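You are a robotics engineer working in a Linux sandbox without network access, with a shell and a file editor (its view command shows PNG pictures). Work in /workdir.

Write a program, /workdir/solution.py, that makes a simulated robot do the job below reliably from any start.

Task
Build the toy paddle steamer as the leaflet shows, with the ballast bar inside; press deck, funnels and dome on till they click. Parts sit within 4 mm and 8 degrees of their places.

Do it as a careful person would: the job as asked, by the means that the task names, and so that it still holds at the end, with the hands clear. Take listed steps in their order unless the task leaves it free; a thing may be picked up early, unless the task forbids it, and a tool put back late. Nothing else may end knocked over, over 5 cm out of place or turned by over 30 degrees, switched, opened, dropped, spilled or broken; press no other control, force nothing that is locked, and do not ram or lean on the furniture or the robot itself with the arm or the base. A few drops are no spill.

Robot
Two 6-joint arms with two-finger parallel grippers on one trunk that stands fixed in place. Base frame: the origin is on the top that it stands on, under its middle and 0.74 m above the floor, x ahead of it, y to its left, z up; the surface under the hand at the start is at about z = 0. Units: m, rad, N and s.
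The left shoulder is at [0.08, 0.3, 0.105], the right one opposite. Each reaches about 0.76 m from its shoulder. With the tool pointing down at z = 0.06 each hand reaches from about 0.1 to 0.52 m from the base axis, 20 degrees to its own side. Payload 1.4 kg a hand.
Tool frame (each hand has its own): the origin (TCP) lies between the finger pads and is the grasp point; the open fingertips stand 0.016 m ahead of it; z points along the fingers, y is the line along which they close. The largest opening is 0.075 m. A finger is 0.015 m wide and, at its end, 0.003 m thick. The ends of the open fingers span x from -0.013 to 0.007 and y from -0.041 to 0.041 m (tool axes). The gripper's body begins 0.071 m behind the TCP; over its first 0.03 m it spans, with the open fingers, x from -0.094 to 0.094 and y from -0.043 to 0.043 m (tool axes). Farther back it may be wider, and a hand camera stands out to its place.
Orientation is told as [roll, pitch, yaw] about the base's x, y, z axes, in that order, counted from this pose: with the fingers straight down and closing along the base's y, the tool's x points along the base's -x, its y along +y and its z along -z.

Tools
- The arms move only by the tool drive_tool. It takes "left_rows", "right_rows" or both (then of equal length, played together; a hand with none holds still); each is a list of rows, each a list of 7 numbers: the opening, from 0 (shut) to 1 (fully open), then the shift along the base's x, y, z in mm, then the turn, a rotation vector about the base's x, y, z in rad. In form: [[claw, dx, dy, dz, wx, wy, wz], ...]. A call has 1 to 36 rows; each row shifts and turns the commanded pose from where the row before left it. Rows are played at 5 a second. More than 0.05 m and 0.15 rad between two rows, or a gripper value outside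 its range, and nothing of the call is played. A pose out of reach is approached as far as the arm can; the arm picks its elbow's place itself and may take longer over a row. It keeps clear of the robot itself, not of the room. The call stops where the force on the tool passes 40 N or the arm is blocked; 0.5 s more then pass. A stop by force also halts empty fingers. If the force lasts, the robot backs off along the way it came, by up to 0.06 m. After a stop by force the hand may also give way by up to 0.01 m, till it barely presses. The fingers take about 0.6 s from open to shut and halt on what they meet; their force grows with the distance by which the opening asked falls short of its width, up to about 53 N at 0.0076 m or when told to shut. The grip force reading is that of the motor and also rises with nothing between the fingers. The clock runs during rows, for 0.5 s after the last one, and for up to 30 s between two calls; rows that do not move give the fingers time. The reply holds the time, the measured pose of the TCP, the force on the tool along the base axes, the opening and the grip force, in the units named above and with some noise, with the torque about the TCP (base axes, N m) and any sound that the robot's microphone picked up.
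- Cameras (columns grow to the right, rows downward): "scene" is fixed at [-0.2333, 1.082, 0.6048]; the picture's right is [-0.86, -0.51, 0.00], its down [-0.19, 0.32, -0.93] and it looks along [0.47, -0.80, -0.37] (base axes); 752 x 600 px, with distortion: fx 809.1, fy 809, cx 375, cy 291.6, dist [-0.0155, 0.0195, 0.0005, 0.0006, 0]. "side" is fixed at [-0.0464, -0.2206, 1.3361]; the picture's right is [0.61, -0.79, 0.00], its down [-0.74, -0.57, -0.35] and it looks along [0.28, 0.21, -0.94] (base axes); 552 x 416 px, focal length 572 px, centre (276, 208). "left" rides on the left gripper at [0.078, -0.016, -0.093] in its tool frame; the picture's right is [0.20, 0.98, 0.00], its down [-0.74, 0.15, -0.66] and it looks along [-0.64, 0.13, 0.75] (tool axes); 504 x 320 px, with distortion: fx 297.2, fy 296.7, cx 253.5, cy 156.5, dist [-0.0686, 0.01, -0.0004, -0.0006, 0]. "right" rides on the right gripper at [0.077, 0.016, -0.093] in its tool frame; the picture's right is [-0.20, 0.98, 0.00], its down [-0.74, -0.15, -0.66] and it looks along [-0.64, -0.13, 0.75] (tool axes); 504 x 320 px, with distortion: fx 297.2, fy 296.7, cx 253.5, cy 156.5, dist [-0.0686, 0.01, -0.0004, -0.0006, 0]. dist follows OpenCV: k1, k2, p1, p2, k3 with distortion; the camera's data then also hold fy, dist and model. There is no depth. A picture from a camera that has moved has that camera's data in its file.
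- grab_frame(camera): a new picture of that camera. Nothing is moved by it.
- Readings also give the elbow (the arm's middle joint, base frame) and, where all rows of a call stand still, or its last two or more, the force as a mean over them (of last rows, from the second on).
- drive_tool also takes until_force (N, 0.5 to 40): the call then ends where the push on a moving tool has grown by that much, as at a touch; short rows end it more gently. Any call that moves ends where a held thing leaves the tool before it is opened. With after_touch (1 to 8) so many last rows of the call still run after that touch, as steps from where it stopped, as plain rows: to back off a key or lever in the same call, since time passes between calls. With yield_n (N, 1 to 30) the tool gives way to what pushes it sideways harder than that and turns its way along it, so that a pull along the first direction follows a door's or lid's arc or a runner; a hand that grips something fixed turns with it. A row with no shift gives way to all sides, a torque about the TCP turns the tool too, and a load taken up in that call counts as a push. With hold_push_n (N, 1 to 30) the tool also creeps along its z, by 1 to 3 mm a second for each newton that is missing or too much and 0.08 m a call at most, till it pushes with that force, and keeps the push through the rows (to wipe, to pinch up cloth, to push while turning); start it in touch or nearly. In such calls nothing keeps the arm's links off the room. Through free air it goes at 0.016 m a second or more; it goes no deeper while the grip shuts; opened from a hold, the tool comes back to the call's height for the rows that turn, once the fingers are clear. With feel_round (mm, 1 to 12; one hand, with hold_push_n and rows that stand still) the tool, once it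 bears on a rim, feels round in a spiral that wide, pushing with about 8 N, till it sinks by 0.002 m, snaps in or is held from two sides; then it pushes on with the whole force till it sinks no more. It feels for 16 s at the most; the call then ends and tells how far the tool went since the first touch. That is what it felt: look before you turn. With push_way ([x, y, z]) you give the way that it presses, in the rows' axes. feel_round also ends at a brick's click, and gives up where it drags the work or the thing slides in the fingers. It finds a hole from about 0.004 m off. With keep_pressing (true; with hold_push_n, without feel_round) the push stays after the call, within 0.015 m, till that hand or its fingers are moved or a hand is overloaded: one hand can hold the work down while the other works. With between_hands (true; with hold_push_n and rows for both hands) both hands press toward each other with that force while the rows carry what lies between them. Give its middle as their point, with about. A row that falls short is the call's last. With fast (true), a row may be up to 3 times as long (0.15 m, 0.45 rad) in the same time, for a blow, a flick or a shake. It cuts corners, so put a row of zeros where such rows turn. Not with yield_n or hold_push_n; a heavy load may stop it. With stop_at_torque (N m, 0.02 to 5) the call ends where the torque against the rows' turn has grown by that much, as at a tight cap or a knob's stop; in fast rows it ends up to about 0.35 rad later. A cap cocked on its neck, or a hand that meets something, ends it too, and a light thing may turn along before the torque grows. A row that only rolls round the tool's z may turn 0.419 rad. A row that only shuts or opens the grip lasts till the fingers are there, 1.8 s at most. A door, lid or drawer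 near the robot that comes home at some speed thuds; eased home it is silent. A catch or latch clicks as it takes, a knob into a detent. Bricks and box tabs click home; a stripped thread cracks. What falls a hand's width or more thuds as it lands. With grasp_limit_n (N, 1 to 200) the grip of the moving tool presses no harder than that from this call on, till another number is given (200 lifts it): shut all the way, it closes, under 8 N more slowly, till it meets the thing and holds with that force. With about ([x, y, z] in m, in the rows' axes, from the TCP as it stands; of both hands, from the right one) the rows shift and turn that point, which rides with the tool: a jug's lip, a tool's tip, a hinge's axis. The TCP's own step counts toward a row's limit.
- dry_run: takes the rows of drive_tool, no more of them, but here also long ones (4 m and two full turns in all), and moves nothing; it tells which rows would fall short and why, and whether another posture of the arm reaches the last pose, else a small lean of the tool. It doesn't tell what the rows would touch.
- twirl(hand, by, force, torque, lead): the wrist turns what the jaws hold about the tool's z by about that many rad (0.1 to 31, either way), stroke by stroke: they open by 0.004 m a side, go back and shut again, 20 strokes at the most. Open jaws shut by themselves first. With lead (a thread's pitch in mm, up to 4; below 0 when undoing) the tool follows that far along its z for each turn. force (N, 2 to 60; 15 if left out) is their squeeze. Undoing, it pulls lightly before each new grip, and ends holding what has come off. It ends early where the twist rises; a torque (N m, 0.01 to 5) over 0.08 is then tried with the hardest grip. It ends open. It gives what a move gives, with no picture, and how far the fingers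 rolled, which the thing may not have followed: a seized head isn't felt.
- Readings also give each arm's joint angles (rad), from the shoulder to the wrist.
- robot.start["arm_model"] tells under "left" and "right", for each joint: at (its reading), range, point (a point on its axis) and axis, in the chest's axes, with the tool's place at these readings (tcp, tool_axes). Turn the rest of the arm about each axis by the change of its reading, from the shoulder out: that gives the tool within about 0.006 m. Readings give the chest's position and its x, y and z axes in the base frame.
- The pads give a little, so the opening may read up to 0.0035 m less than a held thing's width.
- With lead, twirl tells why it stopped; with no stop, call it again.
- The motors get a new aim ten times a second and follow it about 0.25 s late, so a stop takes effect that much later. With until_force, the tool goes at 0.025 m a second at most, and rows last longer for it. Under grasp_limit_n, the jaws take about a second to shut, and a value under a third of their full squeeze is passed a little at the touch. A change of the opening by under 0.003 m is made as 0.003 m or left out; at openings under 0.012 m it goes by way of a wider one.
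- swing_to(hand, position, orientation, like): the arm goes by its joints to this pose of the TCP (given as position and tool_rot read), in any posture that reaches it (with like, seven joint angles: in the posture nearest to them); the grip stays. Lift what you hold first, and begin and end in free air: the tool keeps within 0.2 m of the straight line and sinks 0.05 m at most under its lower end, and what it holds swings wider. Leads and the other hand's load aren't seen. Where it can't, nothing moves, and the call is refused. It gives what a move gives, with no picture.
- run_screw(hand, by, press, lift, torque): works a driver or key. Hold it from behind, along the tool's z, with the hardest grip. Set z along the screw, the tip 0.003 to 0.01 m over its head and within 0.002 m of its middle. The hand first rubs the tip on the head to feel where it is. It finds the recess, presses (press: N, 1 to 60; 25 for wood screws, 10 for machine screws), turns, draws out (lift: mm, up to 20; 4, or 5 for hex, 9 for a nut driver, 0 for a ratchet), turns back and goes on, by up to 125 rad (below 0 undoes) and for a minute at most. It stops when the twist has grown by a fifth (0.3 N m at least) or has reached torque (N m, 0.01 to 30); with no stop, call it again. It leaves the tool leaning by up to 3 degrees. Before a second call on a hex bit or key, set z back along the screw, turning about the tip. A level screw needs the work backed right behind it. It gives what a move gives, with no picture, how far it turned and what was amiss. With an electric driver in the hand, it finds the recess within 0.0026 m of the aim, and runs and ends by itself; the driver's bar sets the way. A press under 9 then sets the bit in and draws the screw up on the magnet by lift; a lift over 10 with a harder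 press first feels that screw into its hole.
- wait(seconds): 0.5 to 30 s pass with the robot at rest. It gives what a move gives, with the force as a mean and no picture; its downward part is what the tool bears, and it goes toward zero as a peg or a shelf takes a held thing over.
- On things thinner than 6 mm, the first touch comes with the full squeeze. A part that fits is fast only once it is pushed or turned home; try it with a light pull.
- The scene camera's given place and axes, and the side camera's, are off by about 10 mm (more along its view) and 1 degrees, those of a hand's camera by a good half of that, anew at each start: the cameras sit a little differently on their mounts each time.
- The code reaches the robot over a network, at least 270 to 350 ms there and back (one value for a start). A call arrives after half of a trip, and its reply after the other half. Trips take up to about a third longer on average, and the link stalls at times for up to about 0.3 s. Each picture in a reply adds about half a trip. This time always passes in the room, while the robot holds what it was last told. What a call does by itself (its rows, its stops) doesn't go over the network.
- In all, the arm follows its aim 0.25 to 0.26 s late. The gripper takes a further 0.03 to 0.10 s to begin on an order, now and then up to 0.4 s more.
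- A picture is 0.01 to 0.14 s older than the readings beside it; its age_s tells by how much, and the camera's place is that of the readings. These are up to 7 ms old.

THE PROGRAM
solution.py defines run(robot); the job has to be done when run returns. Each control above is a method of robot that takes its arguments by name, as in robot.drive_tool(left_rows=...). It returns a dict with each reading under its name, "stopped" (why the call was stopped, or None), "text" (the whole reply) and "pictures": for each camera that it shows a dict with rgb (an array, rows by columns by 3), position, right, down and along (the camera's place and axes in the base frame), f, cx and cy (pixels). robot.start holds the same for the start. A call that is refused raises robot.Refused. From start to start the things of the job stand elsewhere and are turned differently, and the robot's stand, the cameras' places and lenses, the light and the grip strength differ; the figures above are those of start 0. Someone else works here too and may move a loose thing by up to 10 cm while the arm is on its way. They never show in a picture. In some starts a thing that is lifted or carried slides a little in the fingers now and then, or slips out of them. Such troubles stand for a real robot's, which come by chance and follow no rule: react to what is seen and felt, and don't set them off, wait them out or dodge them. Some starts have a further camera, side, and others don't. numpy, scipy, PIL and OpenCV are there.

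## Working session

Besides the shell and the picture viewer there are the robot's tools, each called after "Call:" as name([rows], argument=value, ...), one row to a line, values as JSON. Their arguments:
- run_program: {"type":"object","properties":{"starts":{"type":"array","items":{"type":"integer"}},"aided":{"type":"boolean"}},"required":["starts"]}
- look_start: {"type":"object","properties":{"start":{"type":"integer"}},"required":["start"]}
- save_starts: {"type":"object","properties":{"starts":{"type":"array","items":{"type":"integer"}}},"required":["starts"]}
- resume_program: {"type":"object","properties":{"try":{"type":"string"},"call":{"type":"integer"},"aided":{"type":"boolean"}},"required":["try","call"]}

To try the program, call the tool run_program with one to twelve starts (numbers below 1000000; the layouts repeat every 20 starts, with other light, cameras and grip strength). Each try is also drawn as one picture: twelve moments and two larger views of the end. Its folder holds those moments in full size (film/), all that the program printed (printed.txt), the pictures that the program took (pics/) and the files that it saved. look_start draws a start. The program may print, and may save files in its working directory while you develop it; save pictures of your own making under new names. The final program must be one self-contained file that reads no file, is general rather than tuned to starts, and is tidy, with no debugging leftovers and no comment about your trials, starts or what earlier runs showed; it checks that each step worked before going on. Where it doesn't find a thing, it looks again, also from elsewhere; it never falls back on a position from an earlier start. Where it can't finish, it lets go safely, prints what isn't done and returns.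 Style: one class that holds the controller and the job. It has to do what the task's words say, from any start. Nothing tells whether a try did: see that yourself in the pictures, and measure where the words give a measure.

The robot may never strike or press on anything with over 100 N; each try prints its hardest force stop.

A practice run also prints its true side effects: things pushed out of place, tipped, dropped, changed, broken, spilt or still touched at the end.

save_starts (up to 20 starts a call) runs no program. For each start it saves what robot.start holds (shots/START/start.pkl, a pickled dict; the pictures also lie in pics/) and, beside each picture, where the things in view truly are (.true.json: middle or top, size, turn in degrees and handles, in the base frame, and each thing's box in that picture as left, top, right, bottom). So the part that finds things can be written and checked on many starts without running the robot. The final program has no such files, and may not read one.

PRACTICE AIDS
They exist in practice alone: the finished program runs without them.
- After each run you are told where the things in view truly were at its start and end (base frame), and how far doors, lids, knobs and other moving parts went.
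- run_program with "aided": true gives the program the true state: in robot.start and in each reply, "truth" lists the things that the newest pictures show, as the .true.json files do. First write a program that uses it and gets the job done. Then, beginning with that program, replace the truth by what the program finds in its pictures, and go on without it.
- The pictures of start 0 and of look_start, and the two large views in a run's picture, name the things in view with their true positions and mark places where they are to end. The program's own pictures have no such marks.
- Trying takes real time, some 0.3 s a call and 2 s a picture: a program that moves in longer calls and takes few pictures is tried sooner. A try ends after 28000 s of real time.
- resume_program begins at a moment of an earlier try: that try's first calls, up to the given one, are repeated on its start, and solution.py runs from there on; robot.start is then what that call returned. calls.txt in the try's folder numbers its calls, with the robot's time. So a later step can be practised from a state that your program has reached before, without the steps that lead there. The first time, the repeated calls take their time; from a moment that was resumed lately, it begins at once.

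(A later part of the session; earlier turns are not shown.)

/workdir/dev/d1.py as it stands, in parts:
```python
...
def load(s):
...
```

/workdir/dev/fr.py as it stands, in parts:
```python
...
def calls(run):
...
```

```bash
cd /workdir && tail -n 14 runs/011_start0/log.txt | cut -c1-260; echo ----; tail -n 12 runs/011_start21/log.txt | cut -c1-400; echo ----; sed -n '/mount/,$p' runs/011_start26/log.txt | cut -c1-230 | head -60
```

```text
  set_opening left 0 #66 F[-3.3  2.6  0.1] w15.8 g26
  glide left #67 miss [-1.8  0.6 -1.5  3.6 10.6 -0.3] F[-2.1 -0.4 -6. ] w15.8
 > insert left #67 t=191
  > carry left hull #67 t=191
  look left #69 hull:0.90/11/323 !bar:0.48/4/78 funnel:0.76/5/111 | inhand [-0.  0.  0.] [-0.  0.  0.] off [ 0.3 -1.7 18.1] 16
  EXC insert left RuntimeError('the ballast bar has shifted in the fingers')
  File "solution.py", line 1675, in <lambda>
  File "solution.py", line 1661, in build
  File "solution.py", line 1649, in mount
  File "solution.py", line 1576, in insert
  File "solution.py", line 1538, in hover
    raise RuntimeError(f"the {part.name} has shifted in the fingers")
RuntimeError: the ballast bar has shifted in the fingers

----
 look left #18 hull:0.80/0/141
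   EXC drive left RuntimeError('the left arm stopped: out of reach')
  File "solution.py", line 1675, in <lambda>
  File "solution.py", line 1659, in build
  File "solution.py", line 1266, in get_bearings
  File "solution.py", line 1216, in view_from_side
  File "solution.py", line 1411, in travel
  File "solution.py", line 1326, in follow
  File "solution.py", line 1306, in drive
    raise RuntimeError(f"the {arm.hand} arm stopped: {reply['stopped'] or 'out of reach'}")
RuntimeError: the left arm stopped: out of reach

----
> mount ballast bar #52 t=141
 > locate ballast bar #52 t=141
   look left ballast bar #54 deck:0.96/0/195 funnel:0.97/0/43
   look left ballast bar #56 hull:0.89/3/94 deck:0.97/10/88
   recognise ballast bar #56 0.85:69@433,174 0.64:22@430,174 0.58:12@429,175
  examine ballast bar #56x4 True [432.5 174.4  16.8] y97 t0 truth [423. 180.  17.] y98 t0 est-true [ 9.5 -5.6 -0.2]
 plan ballast bar #56 left cost 1.20 w20 tilt 0 stop None
 > pick_up ballast bar #56 t=169
  look left #58 hull:0.96/13/43 bar:0.80/4/91 deck:0.92/2/137
  glide left #59 miss [-0.6  0.8 -2.4  8.8  5.4 -1.5] F[-5.8  0.7 -1.4] w30.2
  glide left #60 miss [-0.4 -0.4  0.1  0.7  1.6  4.3] F[ 0.2 -1.4  3.2] w30.2
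  look left #61 bar:0.73/4/109 deck:0.96/1/61
  line_up left 0.001 #62 miss [ 0.  -0.4  0.2 -5.4 -2.   2.3]
  set_opening left 0 #63 F[-0.3 -0.1  3.4] w19.6 g29
  glide left #64 miss [-3.2  0.5 -9.2  3.6 21.3  1.4] F[-0.3  0.2 -5.4] w19.6
 > insert left #64 t=183
  > carry left hull #64 t=183
  look left #67 hull:0.88/20/305 bar:0.85/3/72 funnel:0.89/0/20 funnel:0.89/5/42 | inhand [-0.4  0.   0.4] [ 6.3 -8.8 10.4] off [-3.4 -8.4 19.1] 26
  line_up left #72x5 miss [-1.5  0.8 -2.7  7.5  5.3  6.5]
  look left #73 hull:0.91/12/256 bar:0.88/3/71 funnel:0.90/1/40 | inhand [-0.4  0.   0.4] [12.4 -8.5 10.2] off [1.5 0.4 8.8] 6
  line_up left #76x3 miss [-0.2  0.2 -0.7  3.1 -1.1 -1. ]
  look left #77 hull:0.90/3/252 bar:0.87/3/70 funnel:0.86/0/45 | inhand [-0.3  0.   0.4] [11.8 -8.5  8.9] off [-0.1  0.8 11.6] 14
  line_up left #82x5 miss [-0.1 -0.4  1.2 -0.1 -3.5  2.8]
    drive left #83 [301.9 -18.1  39.6] F[-3.5  5.   3.3] w19.6
    drive left #84 [301.7 -17.6  39.7] F[-4.9  5.   6.7] w19.6
    drive left #85 [304.9 -18.4  48.6] F[ 4.9 -7.6 -0.7] w19.6
   lower left 0.0066 #85x3 False miss [  1.2  -0.7   7.1 -19.1 -10.3   4.1] off [ 0.3  0.  14. ]
  lower left 0.0066 #85x3 False miss [  1.2  -0.7   7.1 -19.1 -10.3   4.1] off [ 0.3  0.  14. ]
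  look left #86 hull:0.92/7/255 bar:0.88/3/70 funnel:0.99/0/14 funnel:0.93/2/34 | inhand [-0.3  0.   0.3] [ 9.4 -8.3  8.1] off [ 1.6 -0.1 14.5] 21
  line_up left #91x5 miss [-1.5 -0.  -2.6  4.7  5.9  1.6]
  look left #92 hull:0.91/6/260 bar:0.88/3/72 funnel:0.90/0/43 | inhand [-0.4 -0.   0.4] [12.8 -7.7  7.4] off [1.4 1.1 9.4] 9
  line_up left #97x5 miss [-0.4  0.4 -0.5 -2.3  1.2  4.5]
  look left #98 hull:0.92/2/252 bar:0.88/2/72 funnel:0.99/0/13 funnel:0.90/0/36 | inhand [-0.3  0.   0.3] [ 9.4 -8.8  7.7] off [ 2.3 -0.7 11.3] 17
  line_up left #103x5 miss [ 0.2 -0.5 -0.1  2.6 -4.8 -0.8]
  look left #104 hull:0.91/9/277 bar:0.86/2/73 funnel:0.93/2/34 | inhand [-0.4  0.   0.3] [10.8 -8.6  6.5] off [ 2.1  3.3 11.7] 17
  line_up left #105 miss [ 0.4 -0.1 -0.1 -5.   1.3  2.8]
    drive left #106 [301.5 -19.9  40.3] F[-5.   7.3  4. ] w19.6
    drive left #107 [302.2 -19.4  40.2] F[-3.4  5.2  6. ] w19.6
    drive left #108 [306.9 -22.6  51.2] F[ 1.3 -3.  -3.1] w19.6
   lower left 0.0066 #108x3 False miss [  2.7  -2.6  10.2 -31.8 -14.6   5.4] off [ 4.9  2.2 16.7]
  lower left 0.0066 #108x3 False miss [  2.7  -2.6  10.2 -31.8 -14.6   5.4] off [ 4.9  2.2 16.7]
  look left #109 hull:0.90/16/280 bar:0.85/2/71 funnel:1.00/0/16 funnel:0.98/0/14 | inhand [-0.3  0.   0.2] [  6.4 -13.1   6.3] off [ 5.2  1.1 17. ] 41
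  line_up left #112x3 miss [ 0.1  0.3 -0.9  0.8 -0.6  0.5]
  look left #113 hull:0.89/13/260 bar:0.87/2/72 funnel:0.87/0/44 | inhand [-0.4 -0.   0.3] [ 12.5 -12.2   5.3] off [ 0.1  1.9 10.7] 14
  line_up left #118x5 miss [-0.9  0.3  0.1 -0.9 -1.3 -3.8]
  look left #119 hull:0.88/1/238 bar:0.87/2/70 funnel:0.86/17/44 | inhand [-0.3  0.   0.3] [  9.1 -13.4   5.9] off [-1.5 -2.1 12.9] 17
  line_up left #121x2 miss [ 0.4 -0.2 -0.4 -0.1 -0.5  0.9]
  look left #122 hull:0.89/0/269 bar:0.86/2/71 funnel:0.81/16/41 | inhand [-0.3 -0.   0.3] [ 11.9 -12.4   4.6] off [-0.8  3.9 11.7] 13
  line_up left #126x4 miss [-0.1  0.3 -1.8  3.3 -0.2  7.5]
    drive left #127 [302.1 -17.9  40.2] F[-3.7  3.2  2.1] w19.6
    drive left #128 [301.5 -17.9  40.2] F[-5.5  6.4  4.1] w19.6
    drive left #129 [305.8 -18.3  47.3] F[ 3.8 -5.8 -1.8] w19.6
   lower left 0.0066 #129x3 False miss [  2.5  -0.5   5.9 -19.3  -6.4   5.5] off [ 0.5  2.  12.8]
  lower left 0.0066 #129x3 False miss [  2.5  -0.5   5.9 -19.3  -6.4   5.5] off [ 0.5  2.  12.8]
  look left #130 hull:0.91/1/248 bar:0.87/2/70 funnel:0.82/7/11 funnel:0.87/10/36 | inhand [-0.3  0.   0.2] [  8.4 -17.8   5.1] off [ 1.2 -1.3 13. ] 30
  line_up left #131 miss [-0.1 -0.3 -0.1  0.2 -0.9  1.8]
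  look left #132 hull:0.92/1/282 bar:0.87/2/70 funnel:0.86/9/36 | inhand [-0.3  0.   0.3] [ 11.5 -17.4   4. ] off [ 1.3  4.7 11.4] 17
  line_up left #137x5 miss [ 1.2 -0.2 -0.  -0.   2.1 -2.2]
  look left #138 hull:0.90/1/267 bar:0.87/2/70 funnel:0.90/1/37 | inhand [-0.3 -0.   0.3] [ 11.7 -17.    4.1] off [ 0.7  2.7 11.8] 13
  line_up left #143x5 miss [-1.9 -1.  -0.4  0.9  0.1  2.3]
```

```bash
cd /workdir/dev && export OMP_NUM_THREADS=1 && python3 - <<'E'
import pickle,numpy as np
np.set_printoptions(precision=1,suppress=True,linewidth=200)
for run in ['011_start26','011_start23']:
    C=pickle.load(open(f'../runs/{run}/calls.pkl','rb'))
    print(run)
    for n,name,kw,r in C:
        if r.get('truth') and n>60 and n<135:
            T={t['name']:t for t in r['truth']}
            if 'ballast bar' in T and 'toy hull' in T:
                b,h=T['ballast bar'],T['toy hull'];print(n,np.array(b['centre'])*1000,b['yaw'],b['tilt'],np.array(h['centre'])*1000,h['yaw'],(np.array(b['centre'])-h['centre'])*1000)
E
python3 lk.py 011_start26 77 77r 011_start0 69 69r
```

```text
011_start26
61 [423. 180.  17.] 98.0 0 [295. -19.  37.] -90.0 [128. 199. -20.]
62 [423. 180.  17.] 98.0 0 [295. -19.  37.] -90.0 [128. 199. -20.]
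63 [423. 180.  17.] 99.0 1 [295. -19.  37.] -90.0 [128. 199. -20.]
64 [418. 181.  33.] 99.0 1 [295. -19.  37.] -90.0 [123. 200.  -4.]
65 [292.   3.  92.] -78.0 3 [295. -19.  37.] -90.0 [-3. 22. 55.]
66 [286. -10.  44.] -91.0 2 [295. -19.  37.] -90.0 [-9.  9.  7.]
67 [286. -10.  44.] -91.0 2 [295. -19.  37.] -90.0 [-9.  9.  7.]
68 [297. -14.  32.] -89.0 2 [295. -19.  37.] -90.0 [ 2.  5. -5.]
69 [297. -15.  34.] -89.0 1 [295. -19.  37.] -90.0 [ 2.  4. -3.]
70 [297. -15.  34.] -89.0 1 [295. -19.  37.] -90.0 [ 2.  4. -3.]
71 [295. -14.  33.] -89.0 2 [295. -19.  37.] -90.0 [ 0.  5. -4.]
72 [295. -15.  33.] -89.0 2 [295. -19.  37.] -90.0 [ 0.  4. -4.]
73 [295. -15.  33.] -89.0 2 [295. -19.  37.] -90.0 [ 0.  4. -4.]
74 [295. -13.  34.] -89.0 2 [295. -19.  37.] -90.0 [ 0.  6. -3.]
75 [296. -14.  36.] -89.0 2 [295. -19.  37.] -90.0 [ 1.  5. -1.]
76 [295. -13.  37.] -89.0 2 [295. -19.  37.] -90.0 [0. 6. 0.]
77 [295. -13.  37.] -89.0 2 [295. -19.  37.] -90.0 [0. 6. 0.]
78 [295. -14.  36.] -89.0 2 [295. -19.  37.] -90.0 [ 0.  5. -1.]
79 [295. -14.  37.] -89.0 2 [295. -19.  37.] -90.0 [0. 5. 0.]
80 [295. -14.  38.] -89.0 2 [295. -19.  37.] -90.0 [0. 5. 1.]
81 [295. -15.  39.] -89.0 2 [295. -19.  37.] -90.0 [0. 4. 2.]
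82 [294. -14.  39.] -89.0 2 [295. -19.  37.] -90.0 [-1.  5.  2.]
83 [294. -13.  30.] -89.0 2 [295. -19.  37.] -90.0 [-1.  6. -7.]
84 [294. -13.  30.] -89.0 2 [295. -19.  37.] -90.0 [-1.  6. -7.]
85 [294. -15.  39.] -89.0 2 [295. -19.  37.] -90.0 [-1.  4.  2.]
86 [294. -15.  39.] -89.0 2 [295. -19.  37.] -90.0 [-1.  4.  2.]
87 [297. -15.  35.] -89.0 2 [295. -19.  37.] -90.0 [ 2.  4. -2.]
88 [298. -17.  35.] -89.0 2 [295. -19.  37.] -90.0 [ 3.  2. -2.]
89 [299. -17.  35.] -89.0 2 [295. -19.  37.] -90.0 [ 4.  2. -2.]
90 [297. -14.  34.] -89.0 2 [295. -19.  37.] -90.0 [ 2.  5. -3.]
91 [296. -15.  34.] -89.0 2 [295. -19.  37.] -90.0 [ 1.  4. -3.]
92 [296. -15.  34.] -89.0 2 [295. -19.  37.] -90.0 [ 1.  4. -3.]
93 [294. -14.  36.] -89.0 2 [295. -19.  37.] -90.0 [-1.  5. -1.]
94 [293. -13.  34.] -89.0 2 [295. -19.  37.] -90.0 [-2.  6. -3.]
95 [295. -17.  39.] -89.0 2 [295. -19.  37.] -90.0 [0. 2. 2.]
96 [293. -15.  37.] -89.0 2 [295. -19.  37.] -90.0 [-2.  4.  0.]
97 [294. -15.  36.] -89.0 2 [295. -19.  37.] -90.0 [-1.  4. -1.]
98 [294. -15.  36.] -89.0 2 [295. -19.  37.] -90.0 [-1.  4. -1.]
99 [297. -15.  36.] -89.0 2 [295. -19.  37.] -90.0 [ 2.  4. -1.]
100 [298. -16.  37.] -89.0 2 [295. -19.  37.] -90.0 [3. 3. 0.]
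101 [297. -15.  36.] -89.0 2 [295. -19.  37.] -90.0 [ 2.  4. -1.]
102 [298. -16.  38.] -89.0 2 [295. -19.  37.] -90.0 [3. 3. 1.]
103 [298. -15.  37.] -89.0 2 [295. -19.  37.] -90.0 [3. 4. 0.]
104 [298. -15.  37.] -89.0 2 [295. -19.  37.] -90.0 [3. 4. 0.]
105 [294. -16.  38.] -89.0 2 [295. -19.  37.] -90.0 [-1.  3.  1.]
106 [293. -15.  31.] -89.0 2 [295. -19.  37.] -90.0 [-2.  4. -6.]
107 [293. -15.  31.] -89.0 2 [295. -19.  37.] -90.0 [-2.  4. -6.]
108 [295. -18.  42.] -89.0 2 [295. -19.  37.] -90.0 [0. 1. 5.]
109 [295. -18.  42.] -89.0 2 [295. -19.  37.] -90.0 [0. 1. 5.]
110 [295. -13.  36.] -90.0 2 [295. -19.  37.] -90.0 [ 0.  6. -1.]
111 [296. -12.  36.] -89.0 2 [295. -19.  37.] -90.0 [ 1.  7. -1.]
112 [297. -13.  36.] -89.0 2 [295. -19.  37.] -90.0 [ 2.  6. -1.]
113 [297. -13.  36.] -89.0 2 [295. -19.  37.] -90.0 [ 2.  6. -1.]
114 [293. -14.  38.] -89.0 2 [295. -19.  37.] -90.0 [-2.  5.  1.]
115 [293. -14.  41.] -89.0 2 [295. -19.  37.] -90.0 [-2.  5.  4.]
116 [293. -14.  41.] -89.0 2 [295. -19.  37.] -90.0 [-2.  5.  4.]
117 [294. -12.  40.] -89.0 2 [295. -19.  37.] -90.0 [-1.  7.  3.]
118 [292. -11.  39.] -89.0 2 [295. -19.  37.] -90.0 [-3.  8.  2.]
119 [292. -11.  39.] -89.0 2 [295. -19.  37.] -90.0 [-3.  8.  2.]
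120 [297. -12.  36.] -89.0 2 [295. -19.  37.] -90.0 [ 2.  7. -1.]
121 [299. -12.  37.] -89.0 2 [295. -19.  37.] -90.0 [4. 7. 0.]
122 [299. -12.  37.] -89.0 2 [295. -19.  37.] -90.0 [4. 7. 0.]
123 [293. -14.  39.] -90.0 2 [295. -19.  37.] -90.0 [-2.  5.  2.]
124 [292. -14.  39.] -90.0 2 [295. -19.  37.] -90.0 [-3.  5.  2.]
125 [292. -15.  37.] -90.0 2 [295. -19.  37.] -90.0 [-3.  4.  0.]
126 [292. -14.  36.] -89.0 2 [295. -19.  37.] -90.0 [-3.  5. -1.]
127 [292. -13.  31.] -89.0 2 [295. -19.  37.] -90.0 [-3.  6. -6.]
128 [292. -13.  31.] -89.0 2 [295. -19.  37.] -90.0 [-3.  6. -6.]
129 [293. -14.  38.] -89.0 2 [295. -19.  37.] -90.0 [-2.  5.  1.]
130 [293. -14.  38.] -89.0 2 [295. -19.  37.] -90.0 [-2.  5.  1.]
131 [299. -14.  36.] -89.0 2 [295. -19.  37.] -90.0 [ 4.  5. -1.]
132 [299. -14.  36.] -89.0 2 [295. -19.  37.] -90.0 [ 4.  5. -1.]
133 [297. -15.  38.] -89.0 2 [295. -19.  37.] -90.0 [2. 4. 1.]
134 [295. -11.  38.] -89.0 2 [295. -19.  37.] -90.0 [0. 8. 1.]
011_start23
61 [312. 344.  16.] 25.0 23 [295. -19.  37.] -90.0 [ 17. 363. -21.]
62 [312. 344.  16.] 25.0 23 [295. -19.  37.] -90.0 [ 17. 363. -21.]
63 [312. 344.  16.] 25.0 23 [295. -19.  37.] -90.0 [ 17. 363. -21.]
64 [312. 344.  16.] 25.0 23 [295. -19.  37.] -90.0 [ 17. 363. -21.]
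65 [312. 344.  16.] 25.0 23 [295. -19.  37.] -90.0 [ 17. 363. -21.]
66 [315. 345.  16.] 23.0 22 [295. -19.  37.] -90.0 [ 20. 364. -21.]
67 [315. 347.  36.] 23.0 22 [295. -19.  37.] -90.0 [ 20. 366.  -1.]
68 [287.  -7.  38.] -89.0 3 [295. -19.  37.] -90.0 [-8. 12.  1.]
69 [287.  -7.  38.] -89.0 3 [295. -19.  37.] -90.0 [-8. 12.  1.]
70 [288. -10.  30.] -90.0 1 [295. -20.  37.] -90.0 [-7. 10. -7.]
71 [288. -10.  30.] -90.0 1 [295. -20.  37.] -90.0 [-7. 10. -7.]
72 [289. -11.  31.] -90.0 1 [295. -20.  37.] -90.0 [-6.  9. -6.]
73 [288. -11.  30.] -90.0 1 [295. -20.  37.] -90.0 [-7.  9. -7.]
74 [290. -14.  33.] -90.0 1 [295. -20.  37.] -90.0 [-5.  6. -4.]
75 [290. -14.  33.] -90.0 1 [295. -20.  37.] -90.0 [-5.  6. -4.]
76 [291. -14.  35.] -90.0 3 [295. -20.  37.] -90.0 [-4.  6. -2.]
77 [290. -12.  37.] -90.0 3 [295. -20.  37.] -90.0 [-5.  8.  0.]
78 [290. -11.  33.] -90.0 3 [295. -20.  37.] -90.0 [-5.  9. -4.]
79 [291. -15.  35.] -90.0 4 [295. -20.  37.] -90.0 [-4.  5. -2.]
80 [293. -14.  38.] -90.0 4 [295. -20.  37.] -90.0 [-2.  6.  1.]
81 [294. -14.  31.] -89.0 4 [295. -20.  37.] -90.0 [-1.  6. -6.]
82 [296. -15.  31.] -89.0 4 [295. -20.  37.] -90.0 [ 1.  5. -6.]
83 [290. -15.  39.] -90.0 4 [295. -20.  37.] -90.0 [-5.  5.  2.]
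84 [290. -15.  39.] -90.0 4 [295. -20.  37.] -90.0 [-5.  5.  2.]
85 [290. -16.  34.] -90.0 1 [295. -20.  37.] -90.0 [-5.  4. -3.]
86 [294. -16.  36.] -89.0 1 [295. -20.  37.] -90.0 [-1.  4. -1.]
87 [291. -14.  32.] -90.0 1 [295. -20.  37.] -90.0 [-4.  6. -5.]
88 [290. -17.  35.] -90.0 1 [295. -20.  37.] -90.0 [-5.  3. -2.]
89 [292. -17.  36.] -90.0 1 [295. -20.  37.] -90.0 [-3.  3. -1.]
90 [292. -17.  36.] -90.0 1 [295. -20.  37.] -90.0 [-3.  3. -1.]
91 [292. -15.  35.] -90.0 1 [295. -20.  37.] -90.0 [-3.  5. -2.]
92 [293. -16.  36.] -90.0 1 [295. -20.  37.] -90.0 [-2.  4. -1.]
93 [293. -16.  36.] -90.0 1 [295. -20.  37.] -90.0 [-2.  4. -1.]
94 [295. -16.  31.] -90.0 1 [295. -20.  37.] -90.0 [ 0.  4. -6.]
95 [297. -16.  31.] -90.0 1 [295. -20.  37.] -90.0 [ 2.  4. -6.]
96 [294. -17.  39.] -90.0 2 [295. -20.  37.] -90.0 [-1.  3.  2.]
97 [294. -17.  39.] -90.0 2 [295. -20.  37.] -90.0 [-1.  3.  2.]
98 [291. -14.  36.] -89.0 1 [295. -20.  37.] -90.0 [-4.  6. -1.]
99 [291. -14.  35.] -89.0 1 [295. -20.  37.] -90.0 [-4.  6. -2.]
100 [293. -14.  36.] -89.0 1 [295. -20.  37.] -90.0 [-2.  6. -1.]
101 [293. -14.  37.] -89.0 1 [295. -20.  37.] -90.0 [-2.  6.  0.]
102 [292. -15.  37.] -89.0 2 [295. -20.  37.] -90.0 [-3.  5.  0.]
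103 [292. -15.  37.] -89.0 2 [295. -20.  37.] -90.0 [-3.  5.  0.]
104 [291. -15.  37.] -89.0 2 [295. -20.  37.] -90.0 [-4.  5.  0.]
105 [291. -16.  35.] -89.0 2 [295. -20.  37.] -90.0 [-4.  4. -2.]
106 [291. -16.  35.] -89.0 2 [295. -20.  37.] -90.0 [-4.  4. -2.]
107 [291. -17.  36.] -90.0 1 [295. -20.  37.] -90.0 [-4.  3. -1.]
108 [290. -16.  35.] -90.0 2 [295. -20.  37.] -90.0 [-5.  4. -2.]
109 [288. -18.  35.] -90.0 1 [295. -20.  37.] -90.0 [-7.  2. -2.]
110 [288. -17.  34.] -90.0 1 [295. -20.  37.] -90.0 [-7.  3. -3.]
111 [288. -17.  35.] -90.0 1 [295. -20.  37.] -90.0 [-7.  3. -2.]
112 [291. -17.  31.] -90.0 1 [295. -20.  37.] -90.0 [-4.  3. -6.]
113 [291. -17.  31.] -90.0 1 [295. -20.  37.] -90.0 [-4.  3. -6.]
114 [291. -18.  40.] -90.0 2 [295. -20.  37.] -90.0 [-4.  2.  3.]
115 [290. -18.  40.] -90.0 2 [295. -20.  37.] -90.0 [-5.  2.  3.]
116 [290. -17.  36.] -89.0 1 [295. -20.  37.] -90.0 [-5.  3. -1.]
117 [290. -17.  36.] -89.0 1 [295. -20.  37.] -90.0 [-5.  3. -1.]
118 [293. -15.  36.] -90.0 1 [295. -20.  37.] -90.0 [-2.  5. -1.]
119 [293. -15.  36.] -90.0 1 [295. -20.  37.] -90.0 [-2.  5. -1.]
120 [294. -14.  36.] -89.0 1 [295. -20.  37.] -90.0 [-1.  6. -1.]
121 [293. -14.  37.] -89.0 2 [295. -20.  37.] -90.0 [-2.  6.  0.]
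122 [294. -13.  36.] -89.0 2 [295. -20.  37.] -90.0 [-1.  7. -1.]
123 [294. -12.  36.] -89.0 1 [295. -20.  37.] -90.0 [-1.  8. -1.]
124 [294. -14.  36.] -89.0 1 [295. -20.  37.] -90.0 [-1.  6. -1.]
125 [293. -13.  31.] -89.0 1 [295. -20.  37.] -90.0 [-2.  7. -6.]
126 [294. -14.  31.] -89.0 1 [295. -20.  37.] -90.0 [-1.  6. -6.]
127 [292. -15.  39.] -89.0 2 [295. -20.  37.] -90.0 [-3.  5.  2.]
128 [292. -15.  39.] -89.0 2 [295. -20.  37.] -90.0 [-3.  5.  2.]
129 [294. -16.  36.] -89.0 1 [295. -20.  37.] -90.0 [-1.  4. -1.]
130 [293. -17.  36.] -89.0 1 [295. -20.  37.] -90.0 [-2.  3. -1.]
131 [292. -17.  35.] -89.0 1 [295. -20.  37.] -90.0 [-3.  3. -2.]
132 [292. -18.  35.] -89.0 2 [295. -20.  37.] -90.0 [-3.  2. -2.]
133 [292. -18.  35.] -89.0 2 [295. -20.  37.] -90.0 [-3.  2. -2.]
134 [292. -18.  36.] -89.0 2 [295. -20.  37.] -90.0 [-3.  2. -1.]
77 hull:0.90/3/252 bar:0.87/3/70 funnel:0.86/0/45
77r hull:0.90/3/252 bar:0.87/3/70 funnel:0.86/0/45
69 hull:0.90/11/323 !bar:0.48/4/78 funnel:0.76/5/111
69r hull:0.90/11/323 !bar:0.48/4/78 funnel:0.76/5/111
```

View /workdir/v/a.png

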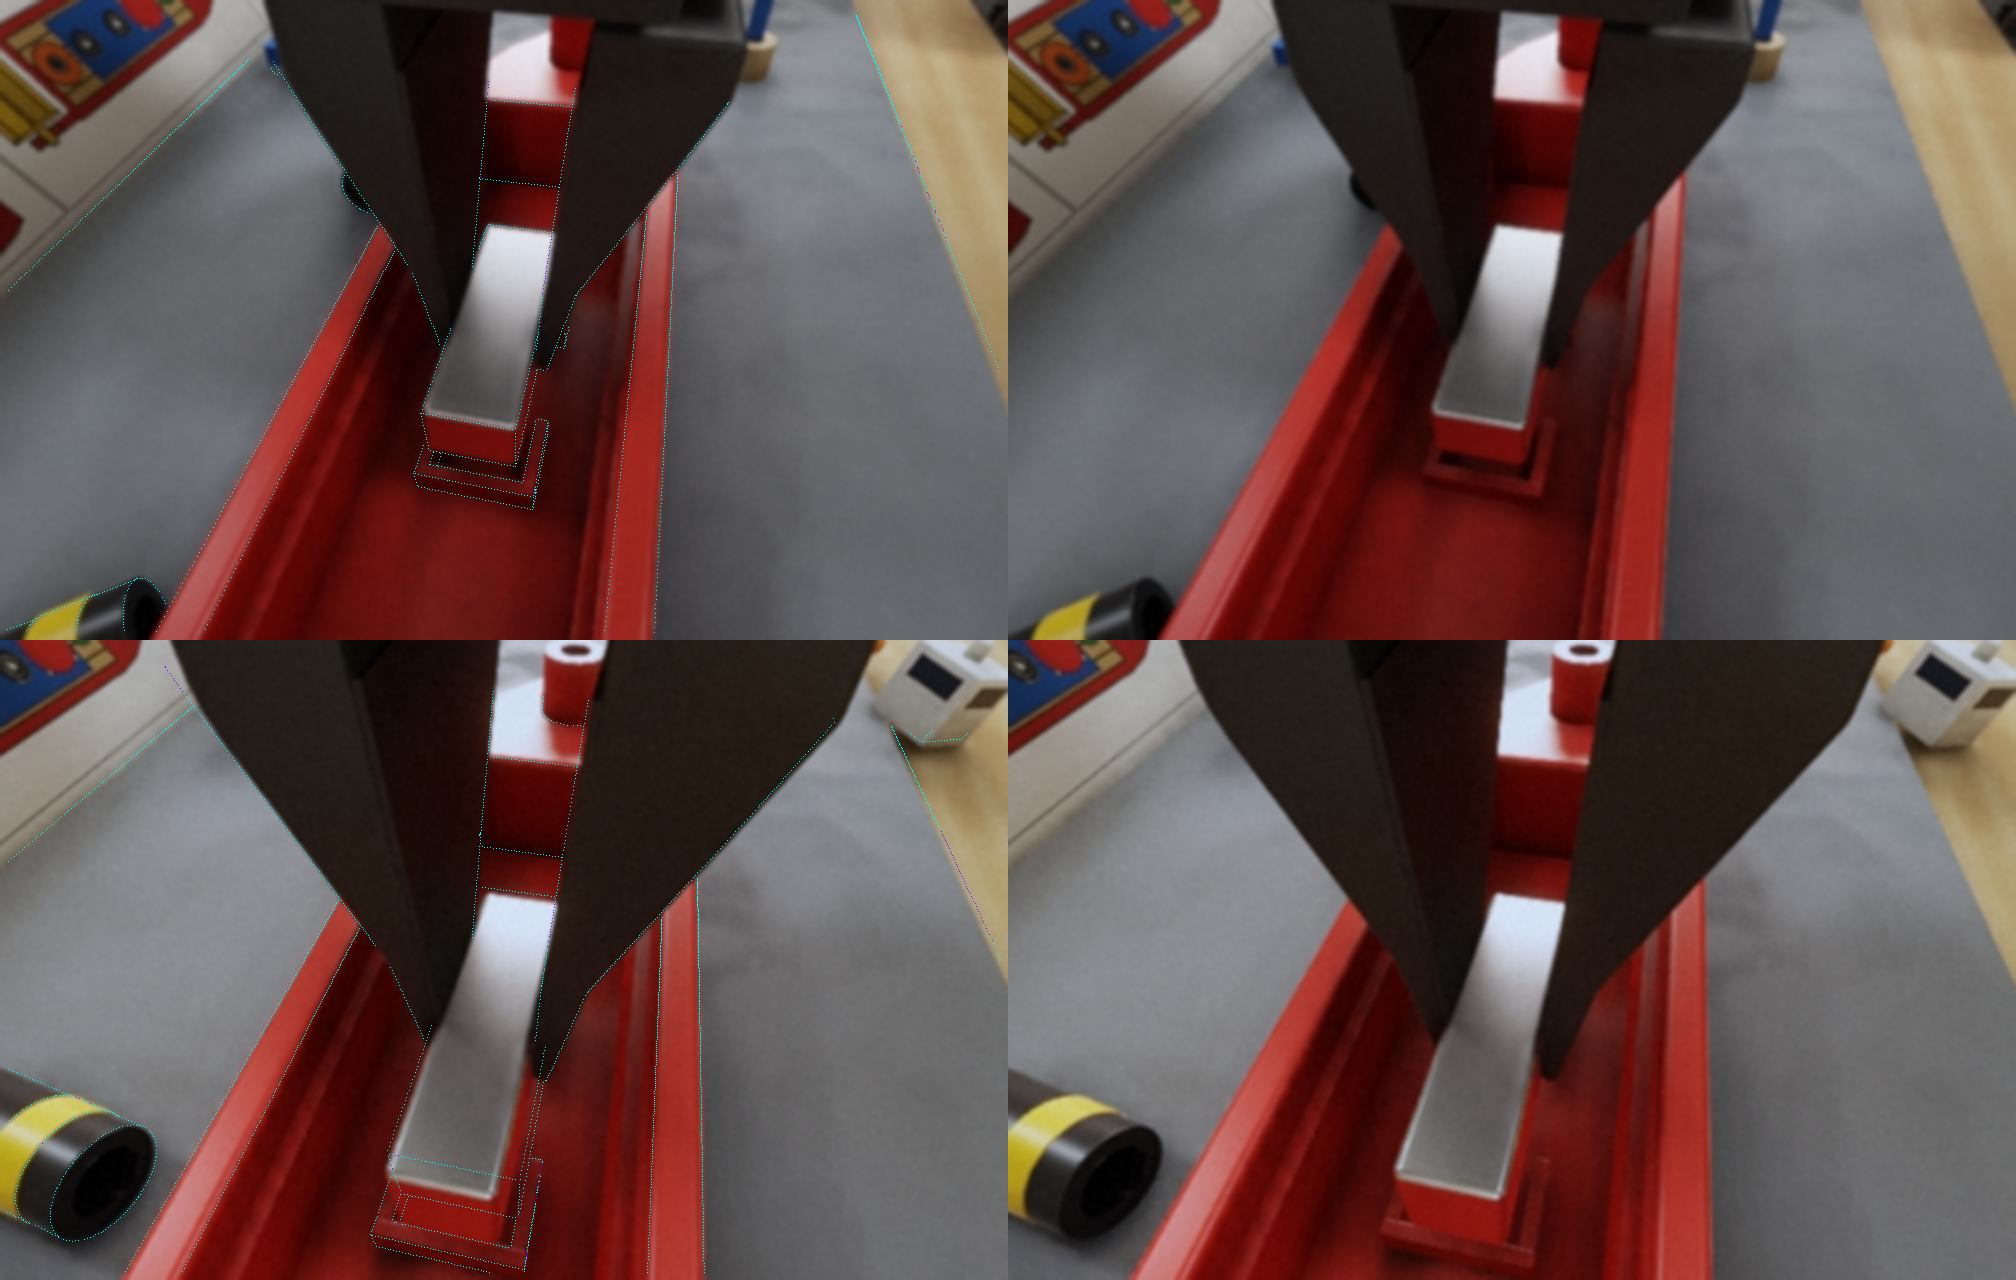

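```bash
cd /workdir && sed -n '/mount/,$p' runs/011_start0/log.txt | cut -c1-230 | head -24; cat > solution.py <<'E'
import numpy as np
def run(robot):
    def show(r):
        T={t['name']:t for t in r['truth']};b,h=T['ballast bar'],T['toy hull']
        ex=[l for l in r['text'].split('\n') if not l.startswith(('left','right','chest','t:','truth'))]
        print(r['t'],r['left_position'],r['left_force'],r['stopped'],ex,b['centre'],b['yaw'],b['tilt'],h['centre'],h['yaw'])
    show(robot.start)
    r=robot.drive_tool(left_rows=[[0,0,0,0,0,0,0]]*10,hold_push_n=8,feel_round=3,push_way=[0,0,-1]);show(r)
    r=robot.drive_tool(left_rows=[[0,0,0,0,0,0,0]]*2);show(r)
E
```

```text
> mount ballast bar #52 t=138
 > locate ballast bar #52 t=138
   look left ballast bar #54 hull:0.85/3/502 wheel:0.76/0/128 cabin:0.85/0/106
   look left ballast bar #56 hull:0.86/2/394 wheel:0.70/1/88
   recognise ballast bar #56 0.88:87t@245,199 0.86:68@246,200 0.79:54t@245,202 0.64:27t@244,207
  examine ballast bar #56x4 True [246.4 200.7  16.3] y47 t3 truth [252. 201.  17.] y-133 t0 est-true [-5.6 -0.3 -0.7]
 plan ballast bar #56 left cost 0.71 w20 tilt 3 stop None
 > pick_up ballast bar #56 t=167
  look left #58 hull:0.65/2/381 bar:0.82/2/114
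  glide left #59 miss [-1.9  1.4 -3.2  6.   7.9 -3.6] F[-4.9  1.3 -2.6] w29.5
  glide left #60 miss [  3.9  -5.   -1.5 -14.6 -15.3  -1.1] F[1.5 0.8 3.1] w29.8
  look left #61 hull:0.62/7/537 bar:0.62/8/136 wheel:0.90/1/35
  line_up left 0.001 #65x4 miss [-0.1  0.4 -1.2  2.2  5.4  8. ]
  set_opening left 0 #66 F[-3.3  2.6  0.1] w15.8 g26
  glide left #67 miss [-1.8  0.6 -1.5  3.6 10.6 -0.3] F[-2.1 -0.4 -6. ] w15.8
 > insert left #67 t=191
  > carry left hull #67 t=191
  look left #69 hull:0.90/11/323 !bar:0.48/4/78 funnel:0.76/5/111 | inhand [-0.  0.  0.] [-0.  0.  0.] off [ 0.3 -1.7 18.1] 16
  EXC insert left RuntimeError('the ballast bar has shifted in the fingers')
  File "solution.py", line 1675, in <lambda>
  File "solution.py", line 1661, in build
  File "solution.py", line 1649, in mount
  File "solution.py", line 1576, in insert
  File "solution.py", line 1538, in hover
```

Call:
resume_program(try="011_start26", call=82, aided=true)

```text
start 26: the program ran to its end; ended at 243 s after 2 calls; force stops 0; side effects: steamer ballast is still touched; picture: runs/012_start26/film.png
truly, at the start (base frame, m): ballast bar middle [0.423, 0.18, 0.017], turned 98.0 degrees; paddle wheel middle [0.22, 0.179, 0.036], turned -90.0 degrees; toy cabin middle [0.148, 0.295, 0.02], turned 99.0 degrees; cabin roof middle [0.415, -0.22, 0.03], turned -90.0 degrees; toy wheelhouse middle [0.434, -0.403, 0.023], turned -104.0 degrees; toy lifebuoy middle [0.179, -0.354, 0.014], turned -147.0 degrees; toy barrel middle [0.176, 0.066, 0.022], turned -75.0 degrees; toy mast middle [0.225, -0.21, 0.049], turned -90.0 degrees; toy deck middle [0.332, 0.279, 0.04], turned 112.0 degrees; toy funnel middle [0.369, 0.073, 0.02], turned 53.0 degrees; toy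 funnel middle [0.364, -0.104, 0.02], turned -97.0 degrees; wheelhouse dome middle [0.322, -0.376, 0.018], turned 167.0 degrees; yellow t-shirt middle [0.274, 0.514, 0.032], its own corners (two of the hem, then the upper outer ends) [[0.185, 0.506, 0.002], [0.259, 0.519, 0.001], [0.318, 0.416, 0.001], [0.215, 0.59, 0.001]], the middle of its top edge [0.361, 0.491, 0.002], 22% lying open; toy hull middle [0.295, -0.019, 0.037], turned -90.0 degrees; brown work board middle [0.502, -0.14, -0.087], turned -90.0 degrees; grey work board middle [0.315, -0.02, 0.02], turned -90.0 degrees
truly, at the end (base frame, m): ballast bar middle [0.294, -0.013, 0.031], turned -89.0 degrees; paddle wheel middle [0.22, 0.179, 0.036], turned -90.0 degrees; toy cabin middle [0.148, 0.295, 0.02], turned 99.0 degrees; cabin roof middle [0.415, -0.22, 0.03], turned -90.0 degrees; toy wheelhouse middle [0.434, -0.403, 0.023], turned -104.0 degrees; toy lifebuoy middle [0.179, -0.354, 0.014], turned -147.0 degrees; toy barrel middle [0.176, 0.066, 0.022], turned -75.0 degrees; toy mast middle [0.225, -0.21, 0.049], turned -90.0 degrees; toy deck middle [0.332, 0.279, 0.04], turned 113.0 degrees; toy funnel middle [0.367, 0.075, 0.02], turned 127.0 degrees; toy funnel middle [0.362, -0.104, 0.02], turned -170.0 degrees; wheelhouse dome middle [0.322, -0.376, 0.018], turned 167.0 degrees; toy hull middle [0.295, -0.02, 0.037], turned -90.0 degrees; grey work board middle [0.315, -0.02, 0.02], turned -90.0 degrees; paddle steamer leaflet middle [0.565, -0.02, 0.133], turned -90.0 degrees; brown work board middle [0.502, -0.14, -0.087], turned -90.0 degrees
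222.7 [0.3086, 0.0069, 0.0569] [5.0, -5.8, -0.5] None [] [0.294, -0.014, 0.039] -89.0 2 [0.295, -0.019, 0.037] -90.0
241.6 [0.3103, 0.0084, 0.0466] [-5.0, 4.6, 3.6] None ['the left tool went since the first touch: [-0.0001, -0.0001, -0.0001]'] [0.294, -0.013, 0.031] -89.0 4 [0.295, -0.02, 0.037] -90.0
242.8 [0.3103, 0.0084, 0.0466] [-5.9, 5.0, 4.8] None [] [0.294, -0.013, 0.031] -89.0 4 [0.295, -0.02, 0.037] -90.0
```

```bash
cd /workdir/dev && export OMP_NUM_THREADS=1 && cat > tr.py <<'E'
"""tr.py run lo hi name... : truth per call"""
import pickle,numpy as np,sys
np.set_printoptions(precision=1,suppress=True,linewidth=200)
run,lo,hi=sys.argv[1],int(sys.argv[2]),int(sys.argv[3])
for n,name,kw,r in pickle.load(open(f'/workdir/runs/{run}/calls.pkl','rb')):
    if lo<=n<=hi:
        h='right' if 'right_rows' in kw or kw.get('camera')=='right' or kw.get('hand')=='right' else 'left'
        o=' '.join('%s %s y%d t%d'%(t['name'].split()[-1],(np.array(t['centre'])*1000).astype(int),t['yaw'],t['tilt']) for t in r.get('truth') or [] if any(t['name'].endswith(a) for a in sys.argv[4:]))
        print(n,name[:5],h[0],np.array(r[h+'_position'])*1000 if h+'_position' in r else '',r.get(h+'_force',''),r.get(h+'_width',''),r.get('heard',''),o)
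E
python3 tr.py 011_start0 57 69 bar wheel; python3 lk.py 011_start0 58 61 61r 56
```

```text
57 drive l [247.2 195.6  60.7] [1.8, -3.1, 1.7] 0.0749  bar [252 201  17] y-133 t0 wheel [270 279  36] y-90 t11
58 grab_ l     bar [252 201  17] y-133 t0 wheel [270 279  36] y-90 t11
59 drive l [247.  196.6  56.2] [-4.9, 1.3, -2.6] 0.0295  bar [252 201  17] y-133 t0 wheel [270 279  36] y-90 t11
60 drive l [252.4 189.4  35. ] [1.5, 0.8, 3.1] 0.0298  bar [262 192  19] y-133 t88 wheel [270 279  36] y-90 t11
61 grab_ l     bar [262 192  19] y-133 t88 wheel [270 279  36] y-90 t11
62 drive l [253.2 183.9  30.2] [-2.3, 4.2, -2.9] 0.0295  bar [262 192  19] y-134 t90 wheel [270 279  36] y-90 t11
63 drive l [254.4 182.5  32.9] [0.2, 1.6, -3.8] 0.0295  bar [262 192  19] y-134 t90 wheel [270 279  36] y-90 t11
64 drive l [254.2 181.9  31.8] [-2.7, 4.2, -2.0] 0.0295  bar [262 192  19] y-134 t90 wheel [270 279  36] y-90 t11
65 drive l [255.3 182.7  32.1] [-4.8, 3.8, -1.2] 0.0295  bar [262 192  19] y-134 t90 wheel [270 279  36] y-90 t11
66 drive l [255.2 182.7  32.7] [-3.3, 2.6, 0.1] 0.0158  bar [261 192  19] y-134 t89 wheel [270 279  36] y-90 t11
67 drive l [253.8 183.6  56.3] [-2.1, -0.4, -6.0] 0.0158  bar [259 193  42] y-134 t90 wheel [270 279  36] y-90 t11
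68 drive l [338.7  77.2  56.1] [1.1, -0.2, 1.9] 0.0158  bar [343  91  44] y-91 t91 wheel [270 279  36] y-90 t11
69 grab_ l     bar [343  91  44] y-91 t91 wheel [270 279  36] y-90 t11
58 hull:0.65/2/381 bar:0.82/2/114
61 hull:0.62/7/537 bar:0.62/8/136 wheel:0.90/1/35
61r hull:0.62/7/537 bar:0.62/8/136 wheel:0.90/1/35
56 hull:0.86/2/394 wheel:0.70/1/88
```

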